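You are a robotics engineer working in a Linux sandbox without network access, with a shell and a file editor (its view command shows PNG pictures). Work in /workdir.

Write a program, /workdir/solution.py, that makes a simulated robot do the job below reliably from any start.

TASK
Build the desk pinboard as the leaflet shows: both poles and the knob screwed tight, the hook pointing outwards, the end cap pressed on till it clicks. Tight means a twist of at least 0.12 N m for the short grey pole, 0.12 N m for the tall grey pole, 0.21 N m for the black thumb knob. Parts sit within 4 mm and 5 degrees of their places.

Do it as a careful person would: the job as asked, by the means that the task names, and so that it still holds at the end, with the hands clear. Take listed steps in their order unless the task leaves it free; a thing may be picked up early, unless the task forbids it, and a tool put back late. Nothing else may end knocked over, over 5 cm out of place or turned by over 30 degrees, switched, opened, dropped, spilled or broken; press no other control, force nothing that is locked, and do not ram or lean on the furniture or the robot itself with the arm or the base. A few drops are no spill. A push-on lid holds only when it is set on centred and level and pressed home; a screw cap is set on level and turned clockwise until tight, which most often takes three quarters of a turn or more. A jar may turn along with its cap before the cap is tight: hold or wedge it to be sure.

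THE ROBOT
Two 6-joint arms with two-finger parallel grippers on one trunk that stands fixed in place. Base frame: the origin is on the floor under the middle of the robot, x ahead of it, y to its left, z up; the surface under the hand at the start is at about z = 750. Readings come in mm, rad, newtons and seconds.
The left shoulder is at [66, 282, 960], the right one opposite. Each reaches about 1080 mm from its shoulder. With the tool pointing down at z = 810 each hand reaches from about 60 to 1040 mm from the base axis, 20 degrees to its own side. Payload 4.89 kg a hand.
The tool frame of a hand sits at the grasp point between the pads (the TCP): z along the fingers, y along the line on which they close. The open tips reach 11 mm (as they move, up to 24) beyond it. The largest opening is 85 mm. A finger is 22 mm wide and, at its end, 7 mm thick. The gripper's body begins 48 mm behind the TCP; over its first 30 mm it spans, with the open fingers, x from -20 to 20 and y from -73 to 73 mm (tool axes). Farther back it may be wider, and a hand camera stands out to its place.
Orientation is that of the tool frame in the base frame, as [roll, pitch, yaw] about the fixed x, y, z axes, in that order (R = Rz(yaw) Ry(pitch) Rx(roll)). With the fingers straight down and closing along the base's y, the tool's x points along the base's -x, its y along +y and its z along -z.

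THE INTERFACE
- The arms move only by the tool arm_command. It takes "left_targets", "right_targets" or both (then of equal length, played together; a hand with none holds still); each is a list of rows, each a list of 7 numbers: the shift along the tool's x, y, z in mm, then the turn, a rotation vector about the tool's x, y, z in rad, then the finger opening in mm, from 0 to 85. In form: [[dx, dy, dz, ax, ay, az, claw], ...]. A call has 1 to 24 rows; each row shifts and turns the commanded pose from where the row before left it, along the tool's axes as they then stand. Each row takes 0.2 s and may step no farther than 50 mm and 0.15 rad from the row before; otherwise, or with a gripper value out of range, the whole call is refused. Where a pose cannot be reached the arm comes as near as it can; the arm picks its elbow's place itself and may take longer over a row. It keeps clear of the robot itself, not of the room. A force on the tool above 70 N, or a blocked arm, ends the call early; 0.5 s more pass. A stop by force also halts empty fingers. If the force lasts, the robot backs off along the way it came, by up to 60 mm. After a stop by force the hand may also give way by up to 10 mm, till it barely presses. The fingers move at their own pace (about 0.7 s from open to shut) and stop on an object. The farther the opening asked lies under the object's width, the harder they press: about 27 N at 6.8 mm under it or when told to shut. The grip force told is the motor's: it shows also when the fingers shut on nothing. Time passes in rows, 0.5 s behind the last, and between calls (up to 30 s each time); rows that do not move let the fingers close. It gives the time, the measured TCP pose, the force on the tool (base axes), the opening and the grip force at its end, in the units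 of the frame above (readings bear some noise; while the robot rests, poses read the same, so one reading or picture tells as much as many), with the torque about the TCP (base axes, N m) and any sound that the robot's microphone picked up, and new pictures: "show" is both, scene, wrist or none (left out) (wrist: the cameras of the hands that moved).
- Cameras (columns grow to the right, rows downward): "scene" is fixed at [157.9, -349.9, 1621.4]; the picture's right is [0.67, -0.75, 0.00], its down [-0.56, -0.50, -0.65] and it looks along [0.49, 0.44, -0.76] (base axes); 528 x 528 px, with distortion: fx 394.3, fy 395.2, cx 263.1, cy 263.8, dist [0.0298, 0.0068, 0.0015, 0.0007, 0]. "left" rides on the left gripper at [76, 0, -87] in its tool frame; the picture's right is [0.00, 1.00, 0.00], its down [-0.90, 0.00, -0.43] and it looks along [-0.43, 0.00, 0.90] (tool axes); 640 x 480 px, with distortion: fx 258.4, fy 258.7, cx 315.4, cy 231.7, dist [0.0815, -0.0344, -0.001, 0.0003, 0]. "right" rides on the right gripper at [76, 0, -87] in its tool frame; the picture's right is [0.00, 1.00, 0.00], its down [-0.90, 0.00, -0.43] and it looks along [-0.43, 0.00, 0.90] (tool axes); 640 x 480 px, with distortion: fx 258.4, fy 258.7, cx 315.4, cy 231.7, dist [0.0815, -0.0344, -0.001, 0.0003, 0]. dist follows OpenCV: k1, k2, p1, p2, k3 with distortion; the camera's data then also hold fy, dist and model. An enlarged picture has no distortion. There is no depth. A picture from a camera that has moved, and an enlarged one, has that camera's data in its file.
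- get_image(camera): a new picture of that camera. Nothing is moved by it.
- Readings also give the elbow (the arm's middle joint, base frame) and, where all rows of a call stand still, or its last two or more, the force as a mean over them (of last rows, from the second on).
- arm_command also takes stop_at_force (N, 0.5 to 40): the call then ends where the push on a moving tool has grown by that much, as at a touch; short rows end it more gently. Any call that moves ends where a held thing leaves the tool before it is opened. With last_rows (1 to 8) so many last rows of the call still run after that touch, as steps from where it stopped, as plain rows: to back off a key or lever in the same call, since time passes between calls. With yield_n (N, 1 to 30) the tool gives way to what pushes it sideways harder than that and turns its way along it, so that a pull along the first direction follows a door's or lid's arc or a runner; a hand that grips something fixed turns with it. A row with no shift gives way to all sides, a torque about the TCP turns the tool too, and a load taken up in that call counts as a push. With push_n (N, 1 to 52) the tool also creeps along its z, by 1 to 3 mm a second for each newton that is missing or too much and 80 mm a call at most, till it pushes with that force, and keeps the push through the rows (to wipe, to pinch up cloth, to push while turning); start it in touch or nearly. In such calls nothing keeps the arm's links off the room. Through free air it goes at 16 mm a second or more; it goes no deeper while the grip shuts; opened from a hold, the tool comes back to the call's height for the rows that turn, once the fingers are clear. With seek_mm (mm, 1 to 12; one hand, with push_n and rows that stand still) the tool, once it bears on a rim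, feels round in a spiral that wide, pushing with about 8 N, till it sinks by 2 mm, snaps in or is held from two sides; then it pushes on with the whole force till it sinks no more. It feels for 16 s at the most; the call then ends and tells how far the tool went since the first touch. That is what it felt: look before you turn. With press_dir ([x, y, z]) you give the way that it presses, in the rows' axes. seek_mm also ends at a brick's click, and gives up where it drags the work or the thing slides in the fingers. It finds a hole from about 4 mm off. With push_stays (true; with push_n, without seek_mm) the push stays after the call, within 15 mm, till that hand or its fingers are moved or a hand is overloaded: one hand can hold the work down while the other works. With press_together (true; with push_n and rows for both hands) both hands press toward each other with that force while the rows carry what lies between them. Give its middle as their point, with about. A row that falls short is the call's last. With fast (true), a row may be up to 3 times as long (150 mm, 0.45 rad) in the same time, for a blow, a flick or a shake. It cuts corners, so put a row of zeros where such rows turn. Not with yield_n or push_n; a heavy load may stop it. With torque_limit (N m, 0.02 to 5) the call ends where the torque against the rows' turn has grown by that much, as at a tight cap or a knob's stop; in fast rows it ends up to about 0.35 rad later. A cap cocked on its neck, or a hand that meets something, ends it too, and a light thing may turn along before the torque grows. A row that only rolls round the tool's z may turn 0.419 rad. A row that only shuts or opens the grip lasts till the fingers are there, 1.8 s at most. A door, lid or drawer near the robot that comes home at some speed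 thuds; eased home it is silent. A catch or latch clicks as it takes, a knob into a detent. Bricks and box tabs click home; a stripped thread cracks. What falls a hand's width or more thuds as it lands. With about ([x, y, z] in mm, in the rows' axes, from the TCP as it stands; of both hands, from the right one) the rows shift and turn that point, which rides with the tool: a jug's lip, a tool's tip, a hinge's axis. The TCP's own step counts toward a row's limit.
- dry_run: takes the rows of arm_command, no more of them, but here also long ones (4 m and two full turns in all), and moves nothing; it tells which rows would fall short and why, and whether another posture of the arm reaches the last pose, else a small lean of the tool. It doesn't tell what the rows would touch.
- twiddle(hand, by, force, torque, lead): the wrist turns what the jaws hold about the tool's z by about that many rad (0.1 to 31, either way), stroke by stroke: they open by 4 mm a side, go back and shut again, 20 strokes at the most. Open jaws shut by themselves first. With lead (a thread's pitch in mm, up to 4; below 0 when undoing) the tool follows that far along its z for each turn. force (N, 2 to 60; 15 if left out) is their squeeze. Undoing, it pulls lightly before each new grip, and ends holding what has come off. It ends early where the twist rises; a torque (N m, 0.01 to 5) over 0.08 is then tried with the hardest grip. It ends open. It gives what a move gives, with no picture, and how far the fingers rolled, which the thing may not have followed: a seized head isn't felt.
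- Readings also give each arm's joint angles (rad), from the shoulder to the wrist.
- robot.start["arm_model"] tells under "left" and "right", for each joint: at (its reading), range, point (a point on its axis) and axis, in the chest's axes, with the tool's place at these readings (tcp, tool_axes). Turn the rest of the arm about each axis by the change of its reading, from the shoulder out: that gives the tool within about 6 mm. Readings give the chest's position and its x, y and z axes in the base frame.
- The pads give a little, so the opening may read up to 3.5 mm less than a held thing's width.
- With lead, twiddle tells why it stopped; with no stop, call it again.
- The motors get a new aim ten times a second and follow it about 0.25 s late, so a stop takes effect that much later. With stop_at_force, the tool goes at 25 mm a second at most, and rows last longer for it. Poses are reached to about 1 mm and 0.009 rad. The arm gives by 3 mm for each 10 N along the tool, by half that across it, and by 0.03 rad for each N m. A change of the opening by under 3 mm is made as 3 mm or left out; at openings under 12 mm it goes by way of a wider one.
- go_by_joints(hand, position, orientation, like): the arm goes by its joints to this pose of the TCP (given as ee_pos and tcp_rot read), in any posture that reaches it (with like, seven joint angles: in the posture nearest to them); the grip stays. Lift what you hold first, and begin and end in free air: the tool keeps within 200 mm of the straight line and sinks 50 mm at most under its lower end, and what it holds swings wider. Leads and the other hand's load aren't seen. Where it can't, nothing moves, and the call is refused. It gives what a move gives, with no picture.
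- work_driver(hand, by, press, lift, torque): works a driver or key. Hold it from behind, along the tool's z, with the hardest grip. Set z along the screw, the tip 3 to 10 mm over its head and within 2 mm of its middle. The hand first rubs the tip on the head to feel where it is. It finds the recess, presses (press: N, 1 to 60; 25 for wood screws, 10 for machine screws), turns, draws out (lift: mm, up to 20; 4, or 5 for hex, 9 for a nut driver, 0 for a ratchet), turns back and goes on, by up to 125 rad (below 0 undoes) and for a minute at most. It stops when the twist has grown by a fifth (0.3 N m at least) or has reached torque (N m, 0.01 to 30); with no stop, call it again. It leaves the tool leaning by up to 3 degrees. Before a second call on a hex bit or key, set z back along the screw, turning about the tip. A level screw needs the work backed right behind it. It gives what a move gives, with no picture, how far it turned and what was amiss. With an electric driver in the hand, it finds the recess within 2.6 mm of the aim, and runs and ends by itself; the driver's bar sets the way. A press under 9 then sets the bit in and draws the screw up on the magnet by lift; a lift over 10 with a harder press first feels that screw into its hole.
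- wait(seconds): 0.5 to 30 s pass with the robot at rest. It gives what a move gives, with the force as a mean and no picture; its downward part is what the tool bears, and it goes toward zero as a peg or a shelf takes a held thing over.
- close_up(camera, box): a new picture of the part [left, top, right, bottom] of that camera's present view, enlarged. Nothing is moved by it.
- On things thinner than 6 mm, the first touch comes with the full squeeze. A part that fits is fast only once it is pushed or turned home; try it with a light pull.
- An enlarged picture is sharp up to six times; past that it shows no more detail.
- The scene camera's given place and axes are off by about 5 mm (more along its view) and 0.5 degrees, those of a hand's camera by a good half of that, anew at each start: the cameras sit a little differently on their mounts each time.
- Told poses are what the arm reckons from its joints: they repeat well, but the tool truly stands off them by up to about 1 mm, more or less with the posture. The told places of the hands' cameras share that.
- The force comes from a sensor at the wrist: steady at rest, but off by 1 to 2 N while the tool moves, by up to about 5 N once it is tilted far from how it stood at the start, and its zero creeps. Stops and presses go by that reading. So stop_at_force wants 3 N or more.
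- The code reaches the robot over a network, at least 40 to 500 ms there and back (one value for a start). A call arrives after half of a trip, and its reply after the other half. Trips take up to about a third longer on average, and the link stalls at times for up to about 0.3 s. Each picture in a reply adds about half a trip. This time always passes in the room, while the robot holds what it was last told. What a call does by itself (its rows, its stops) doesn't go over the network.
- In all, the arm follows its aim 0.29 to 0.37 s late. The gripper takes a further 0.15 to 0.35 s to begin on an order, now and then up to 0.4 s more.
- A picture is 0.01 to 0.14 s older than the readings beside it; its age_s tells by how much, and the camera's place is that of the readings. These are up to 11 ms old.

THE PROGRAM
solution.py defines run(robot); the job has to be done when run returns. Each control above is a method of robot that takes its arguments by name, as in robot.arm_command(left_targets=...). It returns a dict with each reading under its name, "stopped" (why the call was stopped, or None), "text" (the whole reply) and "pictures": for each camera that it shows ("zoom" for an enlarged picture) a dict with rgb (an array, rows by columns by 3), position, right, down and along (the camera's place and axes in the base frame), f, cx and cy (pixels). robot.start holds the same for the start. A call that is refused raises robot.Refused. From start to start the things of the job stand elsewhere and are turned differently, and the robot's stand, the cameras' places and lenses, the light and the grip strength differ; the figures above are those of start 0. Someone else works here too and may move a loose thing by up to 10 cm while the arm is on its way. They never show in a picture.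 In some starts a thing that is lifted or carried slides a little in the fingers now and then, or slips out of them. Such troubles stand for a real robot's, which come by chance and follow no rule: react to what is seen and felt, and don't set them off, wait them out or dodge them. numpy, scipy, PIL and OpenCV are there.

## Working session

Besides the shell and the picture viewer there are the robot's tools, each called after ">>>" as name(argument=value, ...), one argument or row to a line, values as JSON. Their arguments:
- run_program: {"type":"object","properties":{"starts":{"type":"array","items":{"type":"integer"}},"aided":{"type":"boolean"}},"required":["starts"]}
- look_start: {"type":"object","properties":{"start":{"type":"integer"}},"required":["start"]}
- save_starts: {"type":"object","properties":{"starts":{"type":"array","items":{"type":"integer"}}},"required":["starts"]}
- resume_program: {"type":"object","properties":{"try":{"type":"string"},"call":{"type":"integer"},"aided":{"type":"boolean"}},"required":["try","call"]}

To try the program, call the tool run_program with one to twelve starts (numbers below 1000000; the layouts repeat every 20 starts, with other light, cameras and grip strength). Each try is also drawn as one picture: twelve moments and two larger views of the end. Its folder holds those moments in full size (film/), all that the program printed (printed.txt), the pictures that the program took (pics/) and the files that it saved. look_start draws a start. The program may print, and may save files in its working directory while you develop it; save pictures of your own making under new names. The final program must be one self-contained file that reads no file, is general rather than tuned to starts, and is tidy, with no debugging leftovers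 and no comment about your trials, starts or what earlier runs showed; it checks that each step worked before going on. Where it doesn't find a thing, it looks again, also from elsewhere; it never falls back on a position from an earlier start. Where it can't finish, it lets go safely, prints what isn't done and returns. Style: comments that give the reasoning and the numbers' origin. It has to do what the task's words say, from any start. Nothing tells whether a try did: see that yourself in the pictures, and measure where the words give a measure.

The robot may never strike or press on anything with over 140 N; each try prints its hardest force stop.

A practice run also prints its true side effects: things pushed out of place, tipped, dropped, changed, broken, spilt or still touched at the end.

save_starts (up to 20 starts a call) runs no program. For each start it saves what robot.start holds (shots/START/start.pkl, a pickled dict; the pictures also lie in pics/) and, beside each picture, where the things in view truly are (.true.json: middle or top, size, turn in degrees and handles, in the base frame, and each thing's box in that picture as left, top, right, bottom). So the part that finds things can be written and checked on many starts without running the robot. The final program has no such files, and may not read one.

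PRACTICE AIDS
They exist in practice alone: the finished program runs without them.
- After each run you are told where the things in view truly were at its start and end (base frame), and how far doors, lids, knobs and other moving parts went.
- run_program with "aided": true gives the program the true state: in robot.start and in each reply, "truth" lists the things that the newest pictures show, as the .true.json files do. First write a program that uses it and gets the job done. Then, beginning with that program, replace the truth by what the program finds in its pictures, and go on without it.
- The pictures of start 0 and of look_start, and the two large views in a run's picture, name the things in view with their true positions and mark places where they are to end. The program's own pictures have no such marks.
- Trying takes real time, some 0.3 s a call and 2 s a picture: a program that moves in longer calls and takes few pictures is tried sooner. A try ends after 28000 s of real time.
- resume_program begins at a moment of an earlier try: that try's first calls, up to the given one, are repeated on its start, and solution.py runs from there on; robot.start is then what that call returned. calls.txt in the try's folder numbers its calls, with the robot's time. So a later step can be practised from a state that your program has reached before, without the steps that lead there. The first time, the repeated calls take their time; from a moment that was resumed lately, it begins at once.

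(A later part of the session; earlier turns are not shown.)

```bash
cd /workdir && cat src/50_plan.py src/55_desk.py
```

```text
# ======================================================================================
# Planning: grips, routes and viewpoints that keep the whole arm clear of the room
# ======================================================================================

HOVER = 55.0   # lifts a pole out of its block, and brings the finger tips over any part


@lru_cache(None)
def hand_balls(opening):
    """Points on the hand, and the room that each wants: 0.5 mm at the tips, more further up."""
    solids = gripper(opening) + [CAMERA_HOUSING]
    points = np.vstack([solid.skin(7 if solid.high[2] > -10 else 13) for solid in solids])
    return points, 0.5 + 0.04 * (tip_reach(opening) - points[:, 2])


def clearance(arm, pose, opening, bodies, within, load=None):
    """The gaps between the bodies and the arm, with a load's points in the tool's frame.

    A pose out of reach counts as one more gap, below 0. A way may go 5 mm beyond the reach
    that is asked of a goal, so that a goal at its limit can also be left again.
    """
    centres, sizes, margin = arm.balls(pose)
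    points, radii = hand_balls(round(opening))
    if load is not None:
        points, radii = np.vstack([points, load]), np.r_[radii, np.zeros(len(load))]
    return np.r_[gaps(np.vstack([apply(pose, points), centres]), np.r_[radii, sizes], bodies, within),
                 within if margin > -5 else margin]


def crowding(arm, poses, opening, bodies, load=None):
    """0 where all the poses leave 12 mm of room, up to 1 for each tight spot, inf at a touch."""
    worst = 0.0
    for pose in poses:
        room = clearance(arm, pose, opening, bodies, 12.0, load)
        if room.min() < 0:
            return math.inf
        worst = max(worst, ((1 - room / 12) ** 2).sum())
    return worst


def cheapest(options, extra_cost):
    """Of (cost, option) pairs, the one with the least cost once the dear extra is added."""
    best = (math.inf, None)
    for cost, option in sorted(options, key=lambda pair: pair[0]):
        if cost >= best[0]:
            break
        cost += extra_cost(option)
        if cost < best[0]:
            best = (cost, option)
    return best


def strain(arm, pose, most_slant=1.0):
    """A cost for awkward poses: far from upright, rolled far, far away, or like one that failed."""
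    slant = math.acos(np.clip(-pose[2, 2], -1, 1))
    if slant > most_slant or not arm.reaches(pose):
        return math.inf
    failures = sum(np.linalg.norm((pose - other)[:3] * [100, 100, 100, 0.5]) < 70 for other in arm.refused)
    return (0.6 * slant + 0.1 * abs(arm.roll(pose)) + np.linalg.norm(pose[:3, 3] - arm.root) / 2000
            + 2 * failures)


def handiest(arm, part, poses, grip, lift, opening, bodies):
    """Of these poses of a part, the one that best suits a hand that comes down on it, and its cost."""
    most_slant = 1.65 if part.solids is PANEL else 1.0   # only a level hand can stand the panel up

    def crowded(pose):
        tool = pose @ grip
        way = [raised(tool, height) for height in np.linspace(0, lift, int(lift / 40) + 2)]
        way += [backed(tool, by) for by in (HOVER / 2, HOVER) if abs(tool[2, 1]) > 0.1]
        return crowding(arm, way, opening, bodies)

    return cheapest([(strain(arm, pose @ grip, most_slant), pose) for pose in poses], crowded)


def pulled_in(arm, pose):
    """The pose, drawn toward the shoulder till the arm reaches it."""
    for _ in range(30):
        if arm.reaches(pose):
            break
        pose = shifted(pose, 10 * unit((arm.root - pose[:3, 3]) * [1, 1, 0]))
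    return pose


def way_through(arm, stops, step):
    """Poses from stop to stop; the last joint turns evenly, so it never runs into its end."""
    poses = [stops[0]]
    for start, end in zip(stops, stops[1:]):
        rolls = arm.roll(start), arm.roll(end)
        count = int(abs(rolls[1] - rolls[0]) / 0.8) + 1
        for share in np.arange(1, count + 1) / count:
            mix = start + share * (end - start)
            poses += between(poses[-1], arm.rolled(mix[:3, 3], unit(mix[:3, 2]),
                                                   np.interp(share, (0, 1), rolls)), step)
    return poses[1:]


def route(arm, start, goal, opening, bodies, load):
    """Stops on a way to the goal: straight if there is 25 mm of room, else up and over."""
    def room_at(pose):
        return clearance(arm, pose, opening, bodies, 25.0, load).min()

    def shortfall(poses):
        """How much room is missing; near its ends a way cannot have more than they have."""
        worst = 0.0
        for pose in poses:
            wanted = min([25.0] + [room + 0.15 * np.linalg.norm((pose - end)[:3, 3]) - 2
                                   for end, room in ends])
            room = room_at(pose)
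            if room < min(wanted, 2):
                return math.inf
            worst = max(worst, wanted - room)
        return 30 * worst

    ends = [(pose, room_at(pose)) for pose in (start, goal)]
    options = [[start, goal]]
    for rise, pull in product(range(0, 321, 40), (0, 120)):
        level = max(start[2, 3], goal[2, 3]) + rise
        first, last = (pulled_in(arm, raised(pose, level - pose[2, 3])) for pose in (start, goal))
        half_way = way_through(arm, [first, last], 40)
        middle = half_way[len(half_way) // 2]
        toward_home = unit(np.array([350, 150 * arm.side, level]) - middle[:3, 3])
        options.append([start, first, shifted(middle, pull * toward_home), last, goal])
    lengths = [np.linalg.norm(np.diff(np.array(stops)[:, :3, 3], axis=0), axis=1).sum()
               for stops in options]
    _, stops = cheapest(zip(lengths, options), lambda stops: shortfall(way_through(arm, stops, 20)))
    return stops


def clear_way(arm, start, goal, opening, bodies, load=None):
    """The stops on a clear way; None if there is none. Detours lead by way of the arm's home,
    or of a pose high over the desk, where the wrist is well away from the trunk."""
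    plan = partial(route, arm, opening=opening, bodies=bodies, load=load)
    stops = plan(start, goal)
    for via in [arm.home] + [frame((600, y * arm.side, 1220), DOWN) for y in (300, 0)]:
        if stops is None and via is not start and via is not goal:
            there = plan(start, via)
            back = there and plan(via, goal)
            stops = back and there + back[1:]
    return stops


# ======================================================================================
# The desk as the robot knows it, and moving about over it
# ======================================================================================

SEEN = 0.5   # a thing's edges find a support of 0.6 to 1 at its place, under 0.45 elsewhere


def placed(parts):
    """The parts' solids in the pinboard's frame."""
    return [moved(solid, part.place[:3, 3]) for part in parts for solid in part.solids]


class Desk:
    def __init__(self, robot):
        self.robot = robot
        self.arms = [Arm(robot, "left"), Arm(robot, "right")]
        self.base, self.parts = Thing("base", BASE), kit()
        self.block, self.rest = Thing("pole block", POLE_BLOCK, 2), Thing("panel rest", PANEL_REST, 2)
        self.things = [self.base, *self.parts, self.block, self.rest, *bystanders()]
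        self.top, self.walls = None, []
        self.hues = {}    # the desk's, for each hand's camera
        self.built = []   # the parts that are on the pinboard

    def bodies(self, *without):
        for arm in self.arms:
            if arm.part:
                arm.part.pose = arm.pose @ arm.in_hand
        return [thing.body for thing in self.things if thing.pose is not None and thing not in without]

    def obstacles(self, arm, *without):
        other = self.other(arm)
        return self.bodies(arm.part, *without) + self.walls + other.bodies(other.aim, 10)

    def other(self, arm):
        return self.arms[arm is self.arms[0]]

    def to_do(self):
        return [part for part in self.parts if part not in self.built]

    def goal(self, part):
        return self.base.pose @ part.place

    def on_board(self, part):
        """Whether the part is on its stud or pole, however far down."""
        off = inverse(self.goal(part)) @ part.pose
        return np.linalg.norm(off[:2, 3]) < 4 and off[2, 2] > 0.98 and -4 < off[2, 3] < part.over

    def move_board(self, pose):
        for part in self.built:
            part.pose = pose @ inverse(self.base.pose) @ part.pose
        self.base.pose = pose

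    # ---- moving ----

    def way(self, arm, start, goal):
        return clear_way(arm, start, goal, arm.opening, self.obstacles(arm), arm.load())

    def go(self, arm, goal):
        if np.linalg.norm((goal - arm.aim)[:3] * [50, 50, 50, 1]) < 3:
            return
        stops = self.way(arm, arm.aim, goal)
        stopped = "no way is clear" if stops is None else self.pass_along(
            arm, way_through(arm, stops, 25 if arm.part else 40) + [goal])
        arm.check_hold()
        if stopped:
            arm.refused.append(goal)
            raise Setback(f"the {arm.hand} arm did not get there: {stopped}")

    def pass_along(self, arm, poses):
        """Lead the arm through the poses; returns why it stopped early, or None.

        At full speed the robot's own force stop comes too late to keep a knock under 140 N.
        So within 20 mm of anything, the hand goes slowly and stops at a touch.
        """
        bodies, load = self.obstacles(arm), arm.load()
        for room, stretch in groupby(poses, lambda pose: (
                clearance(arm, pose, arm.opening, bodies, 25.0, load)[:-1].min() >= 20)):
            stopped = arm.follow(list(stretch), **({} if room else {"stop_at_force": 15}))
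            if stopped:
                arm.aim = arm.pose
                return stopped
        return None

    def park(self, arm):
        self.go(arm, arm.home)
        if not arm.part and arm.opening < 85:
            arm.grip(85)   # open fingers leave the camera most room

    def park_both(self):
        """One arm may stand in the other's way home, and then goes first."""
        for arm in sorted(self.arms, key=lambda arm: self.way(arm, arm.aim, arm.home) is None):
            self.park(arm)

    def travel(self, arm, goal, opening=None):
        """Go there with the other arm out of the way, and with the fingers no wider than need be."""
        self.park(self.other(arm))
        if opening is not None and opening < arm.opening:
            arm.grip(opening)
        self.go(arm, goal)
        if opening is not None and opening > arm.opening:
            arm.grip(opening)

    def withdraw(self, arm):
        """Take a hand up, till it and what it holds are out from among the things."""
        for step in range(20):
            room = clearance(arm, arm.aim, arm.opening, self.obstacles(arm), 20.0, arm.load())
            higher = (raised if arm.part or step > 3 else backed)(arm.aim, 15)
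            if room[:-1].min() >= 20 or not arm.reaches(higher) or arm.move(higher, 5, stop_at_force=20):
                break
        arm.touching = False

    # ---- measuring ----

    def view(self, arm, points):
        return arm.look(points).behind(self.other(arm).bodies(self.other(arm).pose))

    def fit(self, solids, guess, views, subjects, *spreads, about=None):
        """Fit the subjects' solids to views in which all other things may hide something.

        Of several spreads, a later and wider one has to do clearly better to be believed.
        """
        views = [view.behind(self.bodies(*subjects)) for view in views]
        fits = [fit(solids, guess, views, spread, about) for spread in spreads]
        return max(enumerate(fits), key=lambda pair: pair[1].support - 0.05 * pair[0])[1]

    def board(self):
        """The pinboard as far as it is built, as one thing. The hook is left out, since it droops."""
        board = Thing("board", BASE + placed(part for part in self.built if part.solids is not HOOK))
        board.pose = self.base.pose
        return board

    def fit_board(self, part, views, rims):
        """Where the views show the board, exactly so at the rims that the part goes over.

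        All that is built makes sure that no edge is taken for another. But the parts have up
        to 1 mm of play, so the last word goes to those that the rims belong to.
        """
        about = frame(rims.mean(0))
        everything = [self.base] + [other for other in self.built if other.solids is not HOOK]
        rough = self.fit(self.board().solids, self.base.pose, views, everything,
                         (5, 5, 3, 0.004, 0.004, 0.02), about=about)
        if rough.support < 0.45:
            raise Setback("the base is not where it was")
        poles = [other for other in self.built if other.solids in POLES]
        carriers, solids = (([self.parts[0]], placed(self.parts[:1])) if part.solids is CUP
                            else ([self.base] + poles, BASE + placed(poles)))
        back = self.base.pose @ inverse(rough.pose)
        exact = self.fit(solids, self.base.pose, [view.moved(back) for view in views], carriers,
                         (1.2, 1.2, 0.6, 0.001, 0.001, 0.005), about=about)
        # Seen end-on, edges hardly tell the board's distance, which the arm knows to 2.5 mm.
        pose, middle = inverse(back) @ exact.pose, rims.mean(0)
        ray = unit(middle - views[0].eye)
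        farther = (apply(pose @ inverse(self.base.pose), middle) - middle) @ ray
        return shifted(pose, ray * (np.clip(farther, -2.5, 2.5) - farther))

    def measure(self, arm, thing, guess, *spreads):
        view = self.view(arm, apply(guess, thing.hull.skin(40)))
        return self.fit(thing.solids, guess, [view], [thing], *spreads)

    def measure_loose(self, arm, part):
        """Look whether a loose part is still where it was, and exactly where."""
        lean = 0.03 if part.solids in POLES + (PANEL,) else 0
        spread = (6, 6, 1, lean, lean, 0.04 * part.yaw_shows(part.pose))
        view = self.view(arm, apply(part.pose, part.hull.skin(40)))
        # The ledge's long edges also fit if it has been moved lengthwise, with a support of about 0.6.
        guesses = [part.pose @ frame((x, 0, 0)) for x in (range(-108, 109, 12) if part.solids is LEDGE else [0])]
        found = max((self.fit(part.solids, guess, [view], [part], spread, about=frame(apply(guess, part.middle)))
                     for guess in guesses), key=lambda found: (found.support - 0.6) * found.count)
        if found.support < SEEN:
            part.astray = True
            raise Setback(f"the {part.name} is no longer where it was")
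        part.pose = found.pose

    def sunk(self, part, pose):
        """Whether other things fill a good share of the room that the part would take at this pose."""
        points = apply(pose, np.vstack(list(inner_points(part).values())))
        inside = [solid.distance(apply(inverse(at), points)) < 0
                  for at, solids in self.bodies(part, self.block, self.rest) + self.walls for solid in solids]
        return np.any(inside, 0).mean() > 0.15

    def make_out(self, part, views):
        """How a part lies that is within about 12 mm of its pose, from close views; None if it is not there."""
        x, y, z = part.size
        spread = np.array([12, 12, 12, *np.minimum(16 / np.array([max(y, z), max(x, z), max(x, y)]), 0.27)])
        spread[5] *= not part.round

        def fitted(pose, share):
            return self.fit(part.solids, pose, views, [part], share * spread, about=pose @ frame(part.middle))

        poses = part.lookalikes(part.pose)
        for share in (1, 0.4, 0.2):   # the best guesses get further rounds
            fits = sorted((fitted(pose, share) for pose in poses), key=lambda found: -found.evidence)
            poses = [found.pose for found in fits[:4]]
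        best, views = fits[0], [view.behind(self.bodies(part) + self.walls) for view in views]
        if part.mouth is not None:   # where neither end shows it, the edges decide
            best = max([best, fitted(part.upended(best.pose), 0.25)],
                       key=lambda found: max(mouth_seen(part, found.pose, views), -0.1))
        there = best.support > SEEN and cross_support(part.solids, best.pose, views) > 0.2
        return best if there and not self.sunk(part, best.pose) else None
```

```bash
cd /workdir && cat src/58_survey.py src/45_scan.py
```

```text
# ======================================================================================
# Looking over the whole desk: at the start, and whenever something is not as expected
# ======================================================================================

class Survey:
    """Finds things in a set of views, the large ones first, and updates their poses.

    Colours propose a few places for a thing; its edges decide among them and give its pose.
    What is not found keeps its pose, since it may only be hidden.
    """

    def __init__(self, desk, views, things):
        self.desk, self.views, self.scan = desk, views, Scan(views, desk.top, desk.hues)
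        self.found = []
        held = [arm.part for arm in desk.arms]
        loose = [thing for thing in things if thing not in [desk.rest, *desk.built, *held] and not thing.astray]
        for thing in sorted(loose, key=Thing.bulk, reverse=True):
            if thing is desk.base:
                self.find_board()
            elif self.find(thing, [thing]) and thing.solids is PANEL:
                desk.rest.pose = thing.pose @ inverse(IN_HOLDER)

    def find_board(self):
        desk = self.desk
        board = desk.board()
        if self.find(board, [desk.base, *desk.built]):
            desk.move_board(board.pose)
        for part in desk.built:
            if part.solids is HOOK:   # it is not in the board's model, and as black as the knob
                self.scan.explain(part)

    def find(self, thing, subjects):
        found = None if thing.pose is None else self.refine(thing, thing.pose, subjects)
        pose = found.pose if found and found.support > SEEN + 0.1 else self.search(thing, subjects)
        if pose is not None:
            thing.pose = pose
            self.scan.explain(thing)
            self.found += subjects
        return pose is not None

    def search(self, thing, subjects):
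        """The best pose for a thing that is not plainly where it was; None if there is none."""
        judge, block = self.scan.desk_judge(thing), self.desk.block
        guesses = [] if thing.pose is None else [thing.pose]
        if thing.solids in POLES and block.pose is not None:
            guesses += [block.pose @ frame((x, 0, 0)) @ IN_HOLDER for x in (-32, 32)]
        proposed = [pose for rest in thing.rests for pose in self.scan.candidates(thing, judge, rest)]
        if len(thing.spins) == 1 and thing.solids is not LEAFLET:
            proposed += [thing.reversed(pose) for pose in proposed]

        def colour(pose):
            return judge(pose[None], ring_points(thing, raised(pose, -TABLE)))[0]

        best = (0, None)
        for guess in guesses + sorted(filter(lambda pose: colour(pose) > 0.08, proposed), key=colour, reverse=True):
            if colour(guess) + 1 < best[0]:
                continue
            found = self.refine(thing, guess, subjects)
            if found.support > SEEN and found.support + colour(found.pose) > best[0]:
                best = (found.support + colour(found.pose), found.pose)
        return best[1]

    def leads(self, part):
        """Where to look closely for a part that is not plainly to be seen, the likeliest place first."""
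        desk = self.desk
        leads = [part.pose] if part.pose is not None and desk.on_board(part) else []
        leads += [self.search(part, [part]), *self.scan.leads(part, desk.bodies(part) + desk.walls[:1]),
                  desk.goal(part)]
        if part.solids is CAP:   # its colour does not show in the ledge's ring and tray
            leads += [desk.goal(desk.parts[0]) @ frame((x, -40, 4)) for x in (-88, *range(-38, 101, 23))]
        for lead in filter(lambda pose: pose is not None, leads):
            # The colours don't show the gap under a part that lies on something.
            clear = (raised(lead, rise) for rise in range(0, 25, 3) if not desk.sunk(part, raised(lead, rise)))
            yield from islice(clear, 1)

    def refine(self, thing, guess, subjects):
        along = 70 if thing.solids is LEAFLET else 10   # a leaflet's colours hardly tell where it ends
        about = frame(apply(guess, thing.middle), turn(z=math.atan2(guess[1, 2], guess[0, 2])))
        return self.desk.fit(thing.solids, guess, self.views, subjects,
                             (10, along, 0, 0, 0, 0 if thing.round else 0.06), about=about)


# Ways to fly over the desk: how far short of its back edge, how far shifted to the right, how turned.
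FLIGHTS = ((290, 0, 0), (400, 110, 0.6), (220, -110, -0.6))


class Surveyor:
    """Takes the hands' cameras over the desk."""

    def __init__(self, desk):
        self.desk = desk
        self.calibrated = False
        self.scan = None   # the latest

    def find_desk(self):
        """Find the desk's top and the walls, from high up and near the robot."""
        desk, room = self.desk, Box((300, 1200), (-950, 950), (TABLE, TABLE))
        for arm in desk.arms:
            arm.lift(1220 - arm.aim[2, 3], 45)
            arm.move(frame((540, 240 * arm.side, 1220), DOWN), 45)
        views = [desk.view(arm, room.skin(300)) for arm in desk.arms]
        # The task says that the desk lies under the hands at the start.
        scan = Scan(views, room, {}, Box((600, 850), (-600, 550), (TABLE, TABLE)))
        desk.top, desk.hues = scan.desk_top(), {tints.view.hand: tints.hue for tints in scan.tints}
        desk.top.low[1] -= 100   # to the right it runs on, out of sight
        self.place_walls()

    def find_corner(self, views):
        """The colours tell the desk's edges to about 10 mm; calibrated views of them, to 2 mm."""
        corner = self.desk.fit(DESK_TOP, frame(self.desk.top.high), views, [], (25, 25, 0, 0, 0, 0))
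        if corner.support > SEEN:
            self.desk.top.high = corner.pose[:3, 3]
            self.place_walls()

    def place_walls(self):
        """Walls rise 8 mm behind the desk's back edge and 22 mm beyond its left one, as measured
        with the fingertips. They are taken to be 4 mm nearer."""
        top, far = self.desk.top, 3000
        back, left = top.high[:2] + (4, 18)
        self.desk.walls = [(np.eye(4), [Box(*spans)]) for spans in (
            ((top.low[0] - 30, far), (-far, far), (0, TABLE)),
            ((back, far), (-far, far), (0, far)), ((0, far), (left, far), (0, far)))]

    def fly_over(self, arms, flight):
        """Views from these hands, 450 mm over the desk."""
        desk, views = self.desk, []
        back, left = desk.top.high[:2]
        near, aside, yaw = flight
        desk.park_both()
        for arm in arms:
            first, second = (230, 480) if arm.side > 0 else (730, 980)
            stations = [(near, first), (near - 200, first), (near - 200, second), (near, second)]
            stations += [(near, 1230)] * (arm.side < 0)
            for x, y in [(back - dx, left - dy - aside) for dx, dy in stations]:
                pose = pulled_in(arm, frame((x, y, 1200), turn(z=yaw) @ DOWN))
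                if clearance(arm, pose, 85, desk.obstacles(arm), 25.0).min() >= 25:
                    desk.go(arm, pose)
                    strip = Box((desk.top.low[0], back), (y - 300, y + 300), (TABLE, TABLE))
                    views.append(desk.view(arm, strip.skin(300)))
            desk.park(arm)
        return views

    def survey(self, wanted):
        """Bring all poses up to date; look again from elsewhere till the wanted things are found."""
        views = []
        for flight in FLIGHTS:
            views = views[-9:] + self.fly_over([arm for arm in self.desk.arms if not arm.part], flight)
            survey = Survey(self.desk, views, self.desk.things)
            self.find_corner(views)
            missing = [thing for thing in wanted if thing not in survey.found]
            if self.desk.base not in missing:
                doubtful = [part for part in missing if part.astray or flight is FLIGHTS[-1]]
                traced = [part for part in doubtful if self.examine(part, survey.leads(part))]
                wanted = missing = [part for part in missing if part not in traced]
            self.scan = survey.scan
            self.scan.tints.clear()   # they are large, and only the map of the bare desk is needed again
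            if not missing:
                return
        raise Setback("not found: " + ", ".join(thing.name for thing in missing))

    def examine(self, part, leads):
        """Look closely at one lead after the other, till the part is made out; returns whether it is."""
        desk, best = self.desk, Fit(None, SEEN, 0)
        part.astray = True
        for part.pose in leads:
            found = self.look_closely(part)
            if found and found.evidence > best.evidence:
                best = found
            if best.support > SEEN + 0.15:
                break
        part.pose = best.pose
        if part.pose is None:
            return False
        if part.solids in (SPACER, PANEL):
            part.pose = max([part.pose, part.upended(part.pose)], key=lambda pose: pose[2, 2])
        for rest in part.rests:
            if part.pose[2, 2] > 0.99 and abs(part.pose[2, 3] - TABLE - rest[2, 3]) < 3:
                part.pose, part.astray = frame((*part.pose[:2, 3], TABLE), turn(z=heading(part.pose))) @ rest, False
        return True

    def look_closely(self, part):
        """What a free hand's camera makes of a part at about its pose; None if neither gets there."""
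        desk, middle = self.desk, apply(part.pose, part.middle)
        for arm in sorted(desk.arms, key=lambda arm: -arm.side * middle[1]):
            if not arm.part:
                with suppress(Setback):
                    desk.park(desk.other(arm))
                    return desk.make_out(part, Witness(desk, arm, part, middle[None]).portraits())
        return None

    def calibrate(self):
        """Calibrate both cameras on the ledge, which is large, bright and sharp-edged."""
        desk, ledge = self.desk, self.desk.parts[0]
        # Till then the cameras disagree by some mm, so each looks for the ledge on its own.
        if not any(Survey(desk, self.fly_over([arm], flight), [ledge]).found
                   for flight, arm in product(FLIGHTS, desk.arms)):
            raise Setback("the ledge is not found")
        for arm in desk.arms:
            views = []
            for yaw, aside in ((0, 0), (-1.48, 0), (1.48, 0), (0, 100 * arm.side)):
                x, y, _ = apply(ledge.pose, ledge.middle)
                desk.travel(arm, frame((x, y + aside, 1060), turn(z=yaw) @ DOWN))
                views.append(arm.look(apply(ledge.pose, ledge.hull.skin(300)), 20))
            mount, pose, error = calibrate(LEDGE, ledge.pose, views, arm.mount)
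            if not error < 1:
                raise Setback(f"the {arm.hand} camera's views of the ledge do not agree")
            arm.mount, ledge.pose = mount, pose
        self.calibrated = True

    def free_spots(self, part, turns):
        """For eight places: the part's poses there, of those with these turns, that leave 15 mm of
        bare desk round it. Roomy places come first, near the part and not near a wall."""
        scan = self.scan
        cells = np.indices(scan.bare.shape).reshape(2, -1).T
        places = np.c_[scan.low[:2] + VOXEL * cells, np.full(len(cells), TABLE)]
        bare = (scan.bare > 0.5) & ~hidden(places, 1e6 * UP, self.desk.bodies(part)).reshape(scan.bare.shape)
        room = VOXEL * cv2.distanceTransform(np.uint8(bare), cv2.DIST_L2, 5)
        worth = (np.minimum(room.ravel(), 80) - 0.1 * np.linalg.norm(places - part.pose[:3, 3], axis=1)
                 + 0.2 * np.minimum(self.desk.top.high[:2] - places[:, :2], (150, 250)).sum(1))
        places, points = places[np.argsort(-worth)], skin(part.solids, 12)
        for _ in range(8):
            poses = [part.centred(places[0], axes) for axes in turns]
            yield [raised(pose, TABLE - part.lowest(pose)) for pose in poses
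                   if room[scan.cells(apply(pose, points))[:2]].min() > 15]
            places = places[np.linalg.norm(places - places[0], axis=1) > 60]

# ======================================================================================
# Finding things by their colours, in several views at once
# ======================================================================================

# How each colour differs from the desk beside it, and by how much that varies: in the
# logarithms of green, of red over green and of blue over green. Light and colour cast
# cancel out in these differences.
COLOURS = {
    "desk": ((0, 0, 0), (0.45, 0.016, 0.022)),
    "slate": ((-0.23, -0.09, 0.17), (0.14, 0.025, 0.03)),
    "black": ((-0.85, -0.075, 0.135), (0.22, 0.03, 0.045)),
    "grey": ((-0.17, -0.055, 0.04), (0.2, 0.03, 0.03)),
    "cream": ((0.33, -0.055, 0.1), (0.2, 0.025, 0.025)),
    "wood": ((0.1, 0.08, -0.15), (0.3, 0.03, 0.045)),
    "pink": ((-0.08, 0.23, 0.08), (0.25, 0.04, 0.03)),
    "teal": ((-0.3, -0.7, 0.13), (0.45, 0.25, 0.06)),
    "purple": ((-0.7, 0.03, 0.5), (0.45, 0.05, 0.15)),
    "blue": ((-0.2, -0.37, 0.63), (0.35, 0.08, 0.1)),
    "yellow": ((0.45, -0.06, -0.78), (0.3, 0.07, 0.15)),
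}
VOXEL = 4.0   # mm; a quarter of the thinnest thing that is looked for


class Tints:
    """The colours of one view. `patch` is a box round a piece of the desk top, and `hue`
    is about how the desk looks to this camera, if that is known."""

    def __init__(self, view, patch, hue):
        self.view = view
        red, green, blue = cv2.split(np.log(cv2.GaussianBlur(view.rgb.astype(np.float32), (0, 0), 1) + 8))
        tints = np.dstack([green, red - green, blue - green])
        rows, columns = np.mgrid[1.5:green.shape[0]:4, 1.5:green.shape[1]:4]
        slopes = (np.c_[columns.ravel(), rows.ravel()] - view.centre) / view.f
        rays = np.c_[slopes, np.ones(len(slopes))] @ view.pose[:3, :3].T
        self.ground = view.eye + rays * (view.eye[2] - TABLE) / np.maximum(-rays[:, 2:], 0.1)
        self.open = ~self.covered(view.screens)
        on_desk = self.mask(patch.distance(self.ground) < 1) & self.open
        hues = tints[on_desk][::7, 1:]
        if hue is None:   # it is the commonest on the patch, and warmer than most things on it
            hue = np.array([np.percentile(hues[:, 0], 65), np.percentile(hues[:, 1], 35)])
        for _ in range(6):
            hue = np.average(hues, 0, np.exp(-((hues - hue) ** 2).sum(1) / 0.03 ** 2) + 1e-9)
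        self.hue = hue
        tints[..., 1:] -= hue
        bare = (on_desk & (np.linalg.norm(tints[..., 1:], axis=2) < 0.04)).astype(np.float32)
        tints -= (cv2.GaussianBlur(tints * bare[..., None], (0, 0), 25) + 0.01 * tints[bare > 0].mean(0)) / (
            cv2.GaussianBlur(bare, (0, 0), 25)[..., None] + 0.01)
        self.tints = tints
        self.like_desk = self.likeness("desk")

    def mask(self, flags):
        """From the coarse grid of rays to the picture's pixels."""
        height, width = self.view.rgb.shape[:2]
        return cv2.resize(flags.reshape(-1, width // 4).astype(np.float32), (width, height)) > 0

    def covered(self, bodies):
        return self.mask(hidden(self.ground, self.view.eye, bodies))

    def likeness(self, colour):
        middle, tolerance = np.float32(COLOURS[colour])
        return np.exp(-0.5 * (((self.tints - middle) / tolerance) ** 2).sum(2))

    def match(self, colour):
        """For each pixel 0 to 1: whether it has this colour rather than the desk's or any other."""
        like = self.likeness(colour)
        return like / (like + 0.03 + (colour != "desk") * self.like_desk)


def inner_points(thing):
    """For each of a thing's colours, points a little under its surface."""
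    points = np.random.default_rng(0).uniform(thing.hull.low, thing.hull.high, (40000, 3))
    solids = [solid for solid in thing.solids if solid.colour]
    distances = np.array([solid.distance(points) for solid in solids])
    colours = np.array([solid.colour for solid in solids])[distances.argmin(0)]
    under_skin = np.abs(distances.min(0) + 2.5) < 1.5
    return {colour: points[(colours == colour) & under_skin][:200] for colour in set(colours)}


def ring_points(thing, rest):
    """Points on the desk 4 to 10 mm round a thing that rests in this way, in its own frame."""
    if thing.solids is LEAFLET:   # which hides the desk behind it; its ends count as much as its front
        return np.array([point for k in range(50) for point in (
            (k * 89 % 420 - 210, -7, 0), ((-217, 217)[k % 2], k * 17 % 50, 0))])
    corners = apply(rest, thing.hull.skin(1000))
    grid = np.mgrid[tuple(slice(a - 12, b + 12, 2) for a, b in zip(corners.min(0)[:2], corners.max(0)))]
    points = np.c_[grid.reshape(2, -1).T, np.full(grid[0].size, -1)]
    bare = ~hidden(points, 1e6 * UP, [(rest, thing.solids)])
    away = 2 * cv2.distanceTransform(np.uint8(bare).reshape(grid[0].shape), cv2.DIST_L2, 5).ravel()
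    return apply(inverse(rest), np.random.default_rng(0).permutation(points[(away > 4) & (away < 10)])[:200])


def shell_points(thing):
    """Points 6 to 12 mm outside a thing's hull, in its own frame."""
    points = np.random.default_rng(0).uniform(thing.hull.low - 12, thing.hull.high + 12, (2000, 3))
    return points[np.abs(thing.hull.distance(points) - 9) < 3][:200]


class Scan:
    """The space over the desk, seen from several places.

    A point inside a thing has that thing's colour in every view; a point beside it has not.
    """

    def __init__(self, views, top, hues, patch=None):
        self.tints = [Tints(view, patch or top, hues.get(view.hand)) for view in views]
        self.low = np.array([*(top.low[:2] - 20), TABLE - VOXEL / 2])
        self.size = np.array([*np.ceil((top.high - top.low + 40)[:2] / VOXEL), 62], int)
        self.bare = self.on_desk("desk")

    def votes(self, tints, colour, heights):
        """For the cells at these heights: whether one view shows the colour there, and whether it counts."""
        view = tints.view
        image = np.dstack([tints.match(colour) * tints.open, tints.open])
        lens = np.array([[view.f, 0, view.centre[0]], [0, view.f, view.centre[1]], [0, 0, 1]])
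        planes = (np.c_[VOXEL * np.eye(3)[:, 1::-1], [*self.low[:2], z] - view.eye] for z in heights)
        layers = [cv2.warpPerspective(image, lens @ view.pose[:3, :3].T @ plane, tuple(self.size[1::-1]),
                                      flags=cv2.WARP_INVERSE_MAP | cv2.INTER_LINEAR) for plane in planes]
        return np.transpose(layers, (3, 1, 2, 0))

    def on_desk(self, colour):
        """Where any view shows this colour on the desk's top."""
        return np.max([self.votes(tints, colour, [TABLE])[0, ..., 0] for tints in self.tints], 0)

    def volume(self, colour, doubt):
        """The share of the views that show this colour, for each cell; the lowest cells lie under the
        desk's top. The doubt counts as so many views against it."""
        heights = self.low[2] + VOXEL * np.arange(self.size[2])
        shown, counted = sum(self.votes(tints, colour, heights) for tints in self.tints)
        return shown / (counted + doubt) * (heights > TABLE)

    def cells(self, places):
        cells = np.clip(np.rint((places - self.low) / VOXEL).astype(int), 0, self.size - 1)
        return tuple(np.moveaxis(cells, -1, 0))

    def desk_top(self):
        """The box round the large pieces of desk colour.

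        The leaflets' pictures give pieces of up to 70 mm, which may join on to the desk's back
        edge. So that is taken where the desk is last wider than this.
        """
        bare = cv2.morphologyEx(np.uint8(self.bare > 0.5), cv2.MORPH_OPEN, np.ones((7, 7)))
        pieces = cv2.connectedComponents(bare)[1]
        desk = (np.bincount(pieces.ravel()) * VOXEL ** 2 > 100 ** 2)[pieces] & (bare > 0)
        if desk.sum() * VOXEL ** 2 < 300 ** 2:
            raise Setback("the desk is not in view")
        places = self.low[:2] + VOXEL * np.argwhere(desk & (desk.sum(1, keepdims=True) * VOXEL > 80))
        return Box(*zip(places.min(0), places.max(0)), (TABLE, TABLE))

    def explain(self, thing):
        """Take the pixels that show a thing out of the search for the next ones."""
        for tints in self.tints:
            cover = cv2.dilate(np.uint8(tints.covered([thing.body])), np.ones((3, 3))) > 0
            if thing.solids is not LEAFLET:   # which has pictures of all the parts on it
                cover &= sum(map(tints.match, {solid.colour for solid in thing.solids} - {None})) > 0.2
            tints.open = tints.open & ~cover

    def judge(self, groups, ground):
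        """A function that tells for poses, up to 1, whether a thing's colours are seen there
        (groups of its points, each with a volume), and the ground at the points of a ring round it."""
        def score(poses, ring, use=None):
            if len(poses) > 2000:   # by halves, to spare memory
                return np.concatenate([score(half, ring, use) for half in np.array_split(poses, 2)])

            def mean(points, table):
                places = points[:use] @ poses[:, :3, :3].transpose(0, 2, 1) + poses[:, None, :3, 3]
                return table[self.cells(places)[:table.ndim]].mean(1)
            return np.mean([mean(*group) ** 0.5 for group in groups], 0) ** 2 * (0.3 + 0.7 * mean(ring, ground))
        return score

    def colours(self, thing, doubt=0.3):
        return [(points, self.volume(colour, doubt)) for colour, points in inner_points(thing).items()]

    def desk_judge(self, thing):
        """A judge for a thing with bare desk round it. Brown card may lie at a leaflet's foot."""
        card = self.on_desk("wood") if thing.solids is LEAFLET else 0
        return self.judge(self.colours(thing), np.maximum(self.bare, card))

    def candidates(self, thing, judge, rest):
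        """The best few poses for a thing that rests on the desk in this way."""
        places = self.low + VOXEL * np.mgrid[5:self.size[0] - 5:2, 5:self.size[1] - 5:2, :1].reshape(3, -1).T
        places[:, 2] = TABLE + apply(rest, thing.middle)[2]
        turns = [turn(z=yaw) @ rest[:3, :3] for yaw in (thing.yaws if thing.yaw_shows(rest) else [0])]
        return best_poses(thing, partial(judge, ring=ring_points(thing, rest)), places, turns, (5, 5, 0, 0, 0, 0.06))

    def leads(self, part, bodies):
        """The best few poses for a part that may lie anyhow, on any of the bodies."""
        groups = self.colours(part, 1.5)   # in mid air, one or two views agree by chance
        coloured = np.max([volume for _, volume in groups], 0)
        score = partial(self.judge(groups, 1 - coloured), ring=shell_points(part))
        thick = uniform_filter(coloured, 3)[6:-6, 6:-6, ::2]   # not in the dark gap behind the desk
        cells = np.array(np.unravel_index(np.argsort(-thick, None)[:200000], thick.shape)).T * [1, 1, 2] + [6, 6, 0]
        places = self.low + VOXEL * cells
        room = np.min([hull(solids).distance(apply(inverse(pose), places)) for pose, solids in bodies], 0)
        places = places[room < part.size.max() / 2 + VOXEL][:6000]
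        turns = [turn(z=yaw) @ tip for tip in part.tips for yaw in (ALL_ROUND if part.yaw_shows(tip) else [0])]
        poses = best_poses(part, score, places, turns, (3, 3, 3, 0.05, 0.05, 0.05))
        return [pose for pose in poses if score(pose[None])[0] > 0.15]


def best_poses(thing, score, places, turns, scatter):
    """Up to five poses, 30 mm apart, that score best with the thing's middle at one of the places."""
    shortlist = []
    for axes in turns:
        poses = np.tile(thing.centred(np.zeros(3), axes), (len(places), 1, 1))
        poses[:, :3, 3] += places
        shortlist.append(poses[np.argsort(-score(poses, use=10))[:200]])
    poses = np.vstack(shortlist)
    poses, found = poses[np.argsort(-score(poses))], []
    while len(poses) and len(found) < 5:
        found.append(polish(score, poses[0], thing.middle, scatter))
        poses = poses[np.linalg.norm((poses - poses[0])[:, :2] @ [*thing.middle, 1], axis=1) > 30]
    return found


def polish(score, pose, middle, scatter):
    """Climb to the best pose nearby, by ever smaller random steps."""
    random = np.random.default_rng(0)
    for share in (1, 1, 0.6, 0.6, 0.3, 0.3, 0.15):
        about = frame(apply(pose, middle))
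        guesses = np.array([pose] + [about @ twist(step) @ inverse(about) @ pose
                                    for step in random.normal(0, share, (60, 6)) * scatter])
        pose = guesses[score(guesses).argmax()]
    return pose
```

```bash
cd /workdir && cat dev/trace.py dev/res.py dev/mkres.py dev/rebuild.py dev/mc2.py
```

```text
# ---- dev tracing
import pickle,time,traceback,sys
LOG=open('log.txt','w')
np.set_printoptions(precision=2,suppress=True,linewidth=200)
def log(*a): print(*a,file=LOG,flush=True)
_print=print
def print(*a,**k):
    _print(*a,**k)
    if 'file' not in k: log('PRINT',*a)
def ps(P): return 'None' if P is None else f"{P[:3,3].round(1)} r{np.degrees(rotvec(P[:3,:3]/np.linalg.norm(P[:3,:3],axis=0))).round(1)}"
N=[0]; JOB=[]; TAG=['start']; QUIET=[0]
def snap(tag,view,*bodies):
    im=view.rgb.copy()
    for pose,solids in bodies:
        for u,v in Edges(view,solids,pose,8).pixels: cv2.circle(im,(int(round(u*16)),int(round(v*16))),14,(255,0,0),-1,cv2.LINE_AA,4)
    N[0]+=1; cv2.imwrite(f'v{N[0]:03d}_{tag}.jpg',im[::-1,::-1,::-1],[1,80])
def st(a,tag):
    r=a.reply; extra=[l[:110] for l in r['text'].split('\n') if not l.startswith(('left_','right_','chest','t:','left j','right j','stopped'))]
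    rel='rel '+ps(inverse(JOB[0].goal(a.part))@a.pose@a.in_hand) if a.part else ''
    log(f"    [{tag}] t{r['t']:.0f} p{a.pose[:3,3]} F{a.force} T{np.array(r[a.hand+'_ft_torque'])} w{a.width} {rel} {'STOP '+r['stopped'][:130] if r['stopped'] else ''} {extra or ''}")
def ser(solids): return [(type(s).__name__,s.__dict__) for s in solids]
def serv(v): return dict(png=cv2.imencode('.png',v.rgb)[1],hand=v.hand,f=v.f,centre=v.centre,told=v.told,pose=v.pose,screens=[(p,ser(s)) for p,s in v.screens])
def hook(cls,name,after=None,before=None):
    f=getattr(cls,name)
    def g(self,*a,**k):
        if before: before(self,*a,**k)
        t=time.process_time(); r=f(self,*a,**k)
        if after: after(self,r,time.process_time()-t,*a,**k)
        return r
    setattr(cls,name,g)
SAID=set()
def a_follow(s,r,dt,poses,**o):
    if r and r[-60:] not in SAID and len(SAID)<6: SAID.add(r[-60:]); log('FULLTEXT',r)
    miss=np.linalg.norm((s.pose-poses[-1])[:3,3])
    if r or 'push_n' in o or miss>3.5 or 'heard' in s.reply['text']: st(s,f'{s.hand} n{len(poses)} {o} miss{miss:.1f}')
hook(Arm,'follow',a_follow)
hook(Arm,'grip',lambda s,r,dt,w:w==0 and st(s,'shut'))
hook(Arm,'weigh',lambda s,r,dt:s.part and log(f"    w {(inverse(JOB[0].goal(s.part))@s.pose@s.in_hand)[:3,3]} F{r[0]} T{r[1]}"))
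hook(Arm,'read',lambda s,r,dt,reply:'fingers rolled' in reply['text'] and st(s,'twiddle'))
FITS=[]
def a_fit(s,f,dt,solids,guess,views,subjects,*spreads,about=None):
    fr=sys._getframe(2)
    while fr.f_code.co_name.startswith('<') or fr.f_code.co_name in('fitted','measure'): fr=fr.f_back
    who=fr.f_code.co_name
    if who=='refine': return
    if who=='locate': who='sight'
    if who=='fit_board': who='rough' if spreads[0][0]>2 else 'exact'
    rec=(s,f,who,solids,guess,[v.behind(s.bodies(*subjects)) for v in views],subjects,spreads,about)
    if who in('sight','make_out','measure_loose'): FITS.append(rec)
    else: show_fit(*rec)
def show_fit(s,f,who,solids,guess,V,subjects,spreads,about):
    what='board' if subjects[0] is s.base or who=='exact' or len(solids)!=len(subjects[0].solids) or solids[0] is not subjects[0].solids[0] else 'part'
    tag=f"{TAG[0].replace(' ','')}_{who.replace('measure_','')}_{what}"
    d=inverse(about if about is not None else frame(guess[:3,3]))
    log(f'  fit v{N[0]+1} {tag} sup {f.support:.2f} n{f.count} shift',ps(d@f.pose@inverse(guess)@inverse(d)))
    if f.support<.55 or who=='make_out': pickle.dump(dict(solids=ser(solids),guess=guess,views=[serv(v) for v in V],spread=spreads[-1],about=about,fit=tuple(f),part=subjects[0].name,lead=subjects[0].pose,state=state(s)),open(f'f{N[0]+1:03d}_{tag}.pkl','wb'))
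    for v in V[:0 if who=='rough' and f.support>.55 else None]: snap(tag,v,(f.pose,solids))
_sight=Witness.sight
def sight(s,*a):
    FITS.clear()
    try: return _sight(s,*a)
    finally:
        if len(FITS)>1: log('    guesses',*[f'{r[1].support:.2f}/{r[1].evidence:.0f}/z{(r[1].pose-FITS[0][4])[2,3]:.0f}' for r in FITS])
        if FITS: show_fit(*max(FITS,key=lambda r:r[1].evidence))
Witness.sight=sight
_loose=Desk.measure_loose
def measure_loose(s,*a):
    FITS.clear()
    try: return _loose(s,*a)
    finally:
        if FITS: show_fit(*max(FITS,key=lambda r:r[1].evidence))
Desk.measure_loose=measure_loose
def tilt(P): return math.degrees(math.acos(np.clip(P[2,2],-1,1)))
def a_make(s,f,dt,part,views):
    show_fit(*next(r for r in FITS if r[1] is f))
    rival=max([r[1].evidence for r in FITS if r[1].pose[:3,2]@f.pose[:3,2]<.8]+[-99])
    mouth=[round(float(mouth_seen(part,r[1].pose,r[5])),2) for r in FITS if r[1] is f or r is FITS[-1]] if part.mouth else ''
    log(f'  MADE {part.name} lead {apply(part.pose,part.middle).round()} t{tilt(part.pose):.0f} -> {apply(f.pose,part.middle).round()} t{tilt(f.pose):.0f} sup {f.support:.2f} ev {f.evidence:.0f} rival {rival:.0f} mouth {mouth} sunk {s.sunk(part,f.pose)} ({dt:.0f}s)')
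hook(Desk,'make_out',a_make,lambda *a:FITS.clear())
hook(Surveyor,'examine',lambda s,r,dt,part,leads:log('EXAMINED',part.name,r,ps(part.pose),'astray',part.astray))
DUMP=('knob','end cap')
hook(Desk,'fit',a_fit)
def state(job):
    return dict(things=[(t.pose,t.astray) for t in job.things],built=[p.name for p in job.built],top=ser([job.top]),hues=job.hues,walls=[(p,ser(s)) for p,s in job.walls],
        arms=[dict(aim=a.aim,opening=a.opening,mount=a.mount,camera=a.camera,touching=a.touching,in_hand=a.in_hand,part=a.part and a.part.name,held=a.held) for a in job.arms])
def b_survey(s,desk,views,things):
    QUIET[0]=1; pickle.dump(dict(state(desk),views=[serv(v) for v in views]),open(f'survey{N[0]+1:03d}.pkl','wb')); s.old={t:t.pose for t in desk.things}
def a_survey(s,r,dt,desk,views,things):
    QUIET[0]=0
    log(f'SURVEY v{N[0]+1} {dt:.0f}s missing:',[t.name for t in things if t not in s.found+[desk.rest]],'; '.join(f'{t.name} {ps(t.pose)}' for t in s.found if t.astray or s.old[t] is not None and np.linalg.norm((t.pose-s.old[t])[:3,3])>8))
    for v in views: snap('survey',v,*[t.body for t in s.found])
hook(Survey,'__init__',a_survey,b_survey)
hook(Job,'__init__',lambda s,r,dt,robot:JOB.append(s))
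hook(Surveyor,'find_desk',lambda s,r,dt:log('desk',s.desk.top.low,s.desk.top.high))
hook(Surveyor,'calibrate',lambda s,r,dt:log('cal',*[ps(a.mount) for a in s.desk.arms]))
def a_choose(s,r,dt,part,goals=None):
    if sys._getframe(2).f_code.co_name=='take':
        log(f'  choose {part.name}:',r and f'{r.arm.hand} w{r.width} grip {r.grip[:3,3].round()} lean {math.degrees(math.acos(min(1,-r.grip[2,2]))):.0f} roll {r.arm.roll(r.pose@r.grip):.2f} at {r.pose[:3,3].round()}',f'({dt:.1f}s)')
hook(Job,'choose',a_choose)
hook(Job,'hemmed_in',lambda s,r,dt:log('hemmed',[p.name for p in r],f'{dt:.0f}s'))
hook(Job,'put_down',lambda s,r,dt,arm,spots:log('put down',ps(spots[0])))
hook(Witness,'choose_lookouts',lambda s,r,dt,b:log(f'  lookouts {s.arm.hand}',*[((P@s.arm.camera)[:3,3]-s.rims.mean(0)).round() for P in r],f'({dt:.1f}s)'))
hook(Witness,'sight',lambda s,r,dt,*a:log('  SIGHT' if s.desk.other(s.arm).part else '  INSPECT',s.part.name,ps(inverse(s.desk.goal(s.part))@r)))
hook(Fork,'rings',lambda s,r,dt,sp:log(f'  RINGS h{s.height:.0f} shift{s.shift[:2]}',r[0][0],r[0][1],f'{r[1]:.2f} w{s.guide.width}'))
def b_fit_on(s,part):
    TAG[0]=part.name; t=s.robot.wait(seconds=0.5)['t']; log('=====',part.name,f't{t:.0f}')
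    f=f'state_{part.name.replace(" ","")}.pkl'
    if not __import__('os').path.exists(f): pickle.dump(dict(state(s),t=t),open(f,'wb'))
hook(Job,'fit_on',None,b_fit_on)
def b_stand(s,part):
    if part.fallen(): pickle.dump(state(s),open(f'stand{N[0]:03d}.pkl','wb')); log('STAND UP',part.name,f'stand{N[0]:03d}')
hook(Job,'stand_up',None,b_stand)
hook(Job,'relocate',lambda s,r,dt,part,turns,helps:log('relocate',part.name,len(turns),r,f'{dt:.0f}s'))
hook(Job,'regrip',None,lambda s,p:log('  REGRIP'))
hook(Job,'aim_hook',None,lambda s,p:(log('===== aim hook'),TAG.__setitem__(0,'aim')))
hook(Job,'finish',None,lambda s:log('FINISH',f"t{s.arms[0].reply['t']:.0f} cpu{time.process_time():.0f}"))
hook(Job,'draw_out',lambda s,r,dt,part:log('DRAWN OUT',part.name,f'{dt:.0f}s'),lambda s,p:log('DRAW OUT',p.name,apply(p.pose,p.middle)))

# ---- dev: go on from a saved state
class R:
    def __init__(s,robot):
        s.r=robot; s.start=dict(robot.start)
        s.start['arm_model']={'left':{'point':[[60,420,0]]},'right':{'point':[[60,-420,0]]}}
        s.start['pictures']={h:robot.get_image(camera=h)['pictures'][h] for h in('left','right')}
        s.start['chest position']=[0,0,960]
    def __getattr__(s,n): return getattr(s.r,n)
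def unser(L):
    out=[]
    for n,d in L:
        o=object.__new__(globals()[n]); o.__dict__.update(d); out.append(o)
    return out
def run(robot):
    import base64; S=pickle.loads(base64.b64decode(STATE))
    job=Job(R(robot)); P={p.name:p for p in job.parts}
    for t,(pose,astray) in zip(job.things,S['things']): t.pose,t.astray=pose,astray
    job.built=[P[n] for n in S['built']]; job.top=unser(S['top'])[0]; job.hues=S['hues']; job.walls=[(p,unser(s)) for p,s in S['walls']]
    job.walls[0][1][0].low[0]=job.top.low[0]-30
    for a,d in zip(job.arms,S['arms']): a.__dict__.update(d); a.part=P.get(d['part'])
    job.surveyor.calibrated=True
    try:
        job.surveyor.survey([job.base])
        for part in job.to_do()[:NPARTS]: job.persist(job.fit_on,part)
        if not job.to_do(): job.persist(job.aim_hook,job.parts[5])
        print('DONE')
    except Setback as e: print('Giving up',e)
    finally: job.finish()
# mkres.py RUN FILE T NPARTS
import sys,pickle,base64
run,f=sys.argv[1:3]; b=open(f'/workdir/runs/{run}/{f}','rb').read(); t=float(sys.argv[3])
open('/workdir/dev/_state.py','w').write(f'\nNPARTS={sys.argv[4]}\nSTATE={base64.b64encode(b)!r}\n')
C=[l.split() for l in open(f'/workdir/runs/{run}/calls.txt')]
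print('call',min((c for c in C if c[-1]=='wait'),key=lambda c:abs(float(c[1])-t)),t)
"""the state of a plain run, from its pictures: rebuild(run) -> job after the first survey"""
from pv import *
def hand_of(run,n,arms):
    return min(arms,key=lambda a:abs(pic(run,n)['position'][1]-370*a.side))
def vw(job,run,n,arm):
    o=job.other(arm); return pview(run,n,arm).behind(o.bodies(o.home))
def rebuild(run,first,cal,survey):
    job,scan,top,views=top_of(run); L,R=job.arms
    job.top,job.hues=top,{t.view.hand:t.hue for t in scan.tints}; job.top.low[1]-=100; job.surveyor.place_walls(); print('rough',job.top.high)
    for a in job.arms: a.aim=a.pose=a.home; a.width=a.opening=85.
    ledge=job.parts[0]; Survey(job,[vw(job,run,n,L) for n in first],[ledge])
    for a,ns in zip(job.arms,cal):
        a.mount,ledge.pose,e=calibrate(LEDGE,ledge.pose,[pview(run,n,a) for n in ns],a.mount); print('cal',e,a.mount[:3,3])
    V=[vw(job,run,n,L if k<4 else R) for k,n in enumerate(survey)]
    S=Survey(job,V,job.things); job.surveyor.find_corner(V); print('fine',job.top.high,'missing',[t.name for t in job.things if t not in S.found])
    return job
def state(job):
    ser=lambda solids:[(type(s).__name__,s.__dict__) for s in solids]
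    return dict(things=[(t.pose,t.astray) for t in job.things],built=[p.name for p in job.built],top=ser([job.top]),hues=job.hues,walls=[(p,ser(s)) for p,s in job.walls],
        arms=[dict(opening=a.opening,mount=a.mount,camera=a.camera,touching=False,in_hand=None,part=None,held=None,aim=a.aim) for a in job.arms])
if __name__=='__main__':
    run=sys.argv[1]; N=nums(run); print(N[:25])
    job=rebuild(run,N[2:6],(N[6:10],N[10:14]),N[14:23])
    for p in job.parts[:int(sys.argv[2])]: p.pose=job.goal(p); job.built.append(p)
    pickle.dump(state(job),open(f'/workdir/runs/{run}/rebuilt.pkl','wb'))
# mc2.py SEED COUNT [names]: parts in the ledge's ring or tray
from mc import *
def nook(job,p,rng):
    L=job.goal(job.parts[0]); ring=rng.uniform()<.4 and p.name!='hook'
    tips={'end cap':[turn(y=1.6),turn(y=1.6),turn(y=math.pi),turn()],'knob':[turn(y=.9),turn(y=math.pi),turn(y=1.57),turn()],'hook':[turn(x=1.57),turn(x=-1.57),turn()]}.get(p.name,[turn(y=math.pi/2)])
    tip=tips[rng.integers(len(tips))]
    for k in range(4000):
        at=np.array([-88,-41,0])+rng.uniform(-10,10,3) if ring else np.array([rng.uniform(-45,105),rng.uniform(-52,-26),0])
        P=p.centred(apply(L,at),turn(z=rng.uniform(0,6.28))@tip); P=raised(P,L[2,3]+4.3-p.lowest(P))
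        if free(job,p,P): return P,'ring' if ring else 'tray'
        if k==2000: ring=False
if __name__=='__main__':
    seed,count=map(int,sys.argv[1:3]); names=sys.argv[3].split(',') if len(sys.argv)>3 else ['end cap','spacer','end cap','hook','knob']
    for k in range(seed,seed+count):
        rng=np.random.default_rng(k); run=RUNS[rng.integers(len(RUNS))]; name=names[k%len(names)]
        job,p=setup(run,name); p.pose,how=nook(job,p,rng); p.astray=True; t0=time.time(); rel=inverse(job.base.pose)@p.pose
        print(f'{k} {run[4:]} base{math.degrees(heading(job.base.pose)):.0f} {name} {how} t{tilt(p.pose):.0f} axis{math.degrees(math.atan2(rel[1,2],rel[0,2])):.0f} at{apply(rel,p.middle).round()}','::',trial(job,p),f'{time.time()-t0:.0f}s',flush=True)
```

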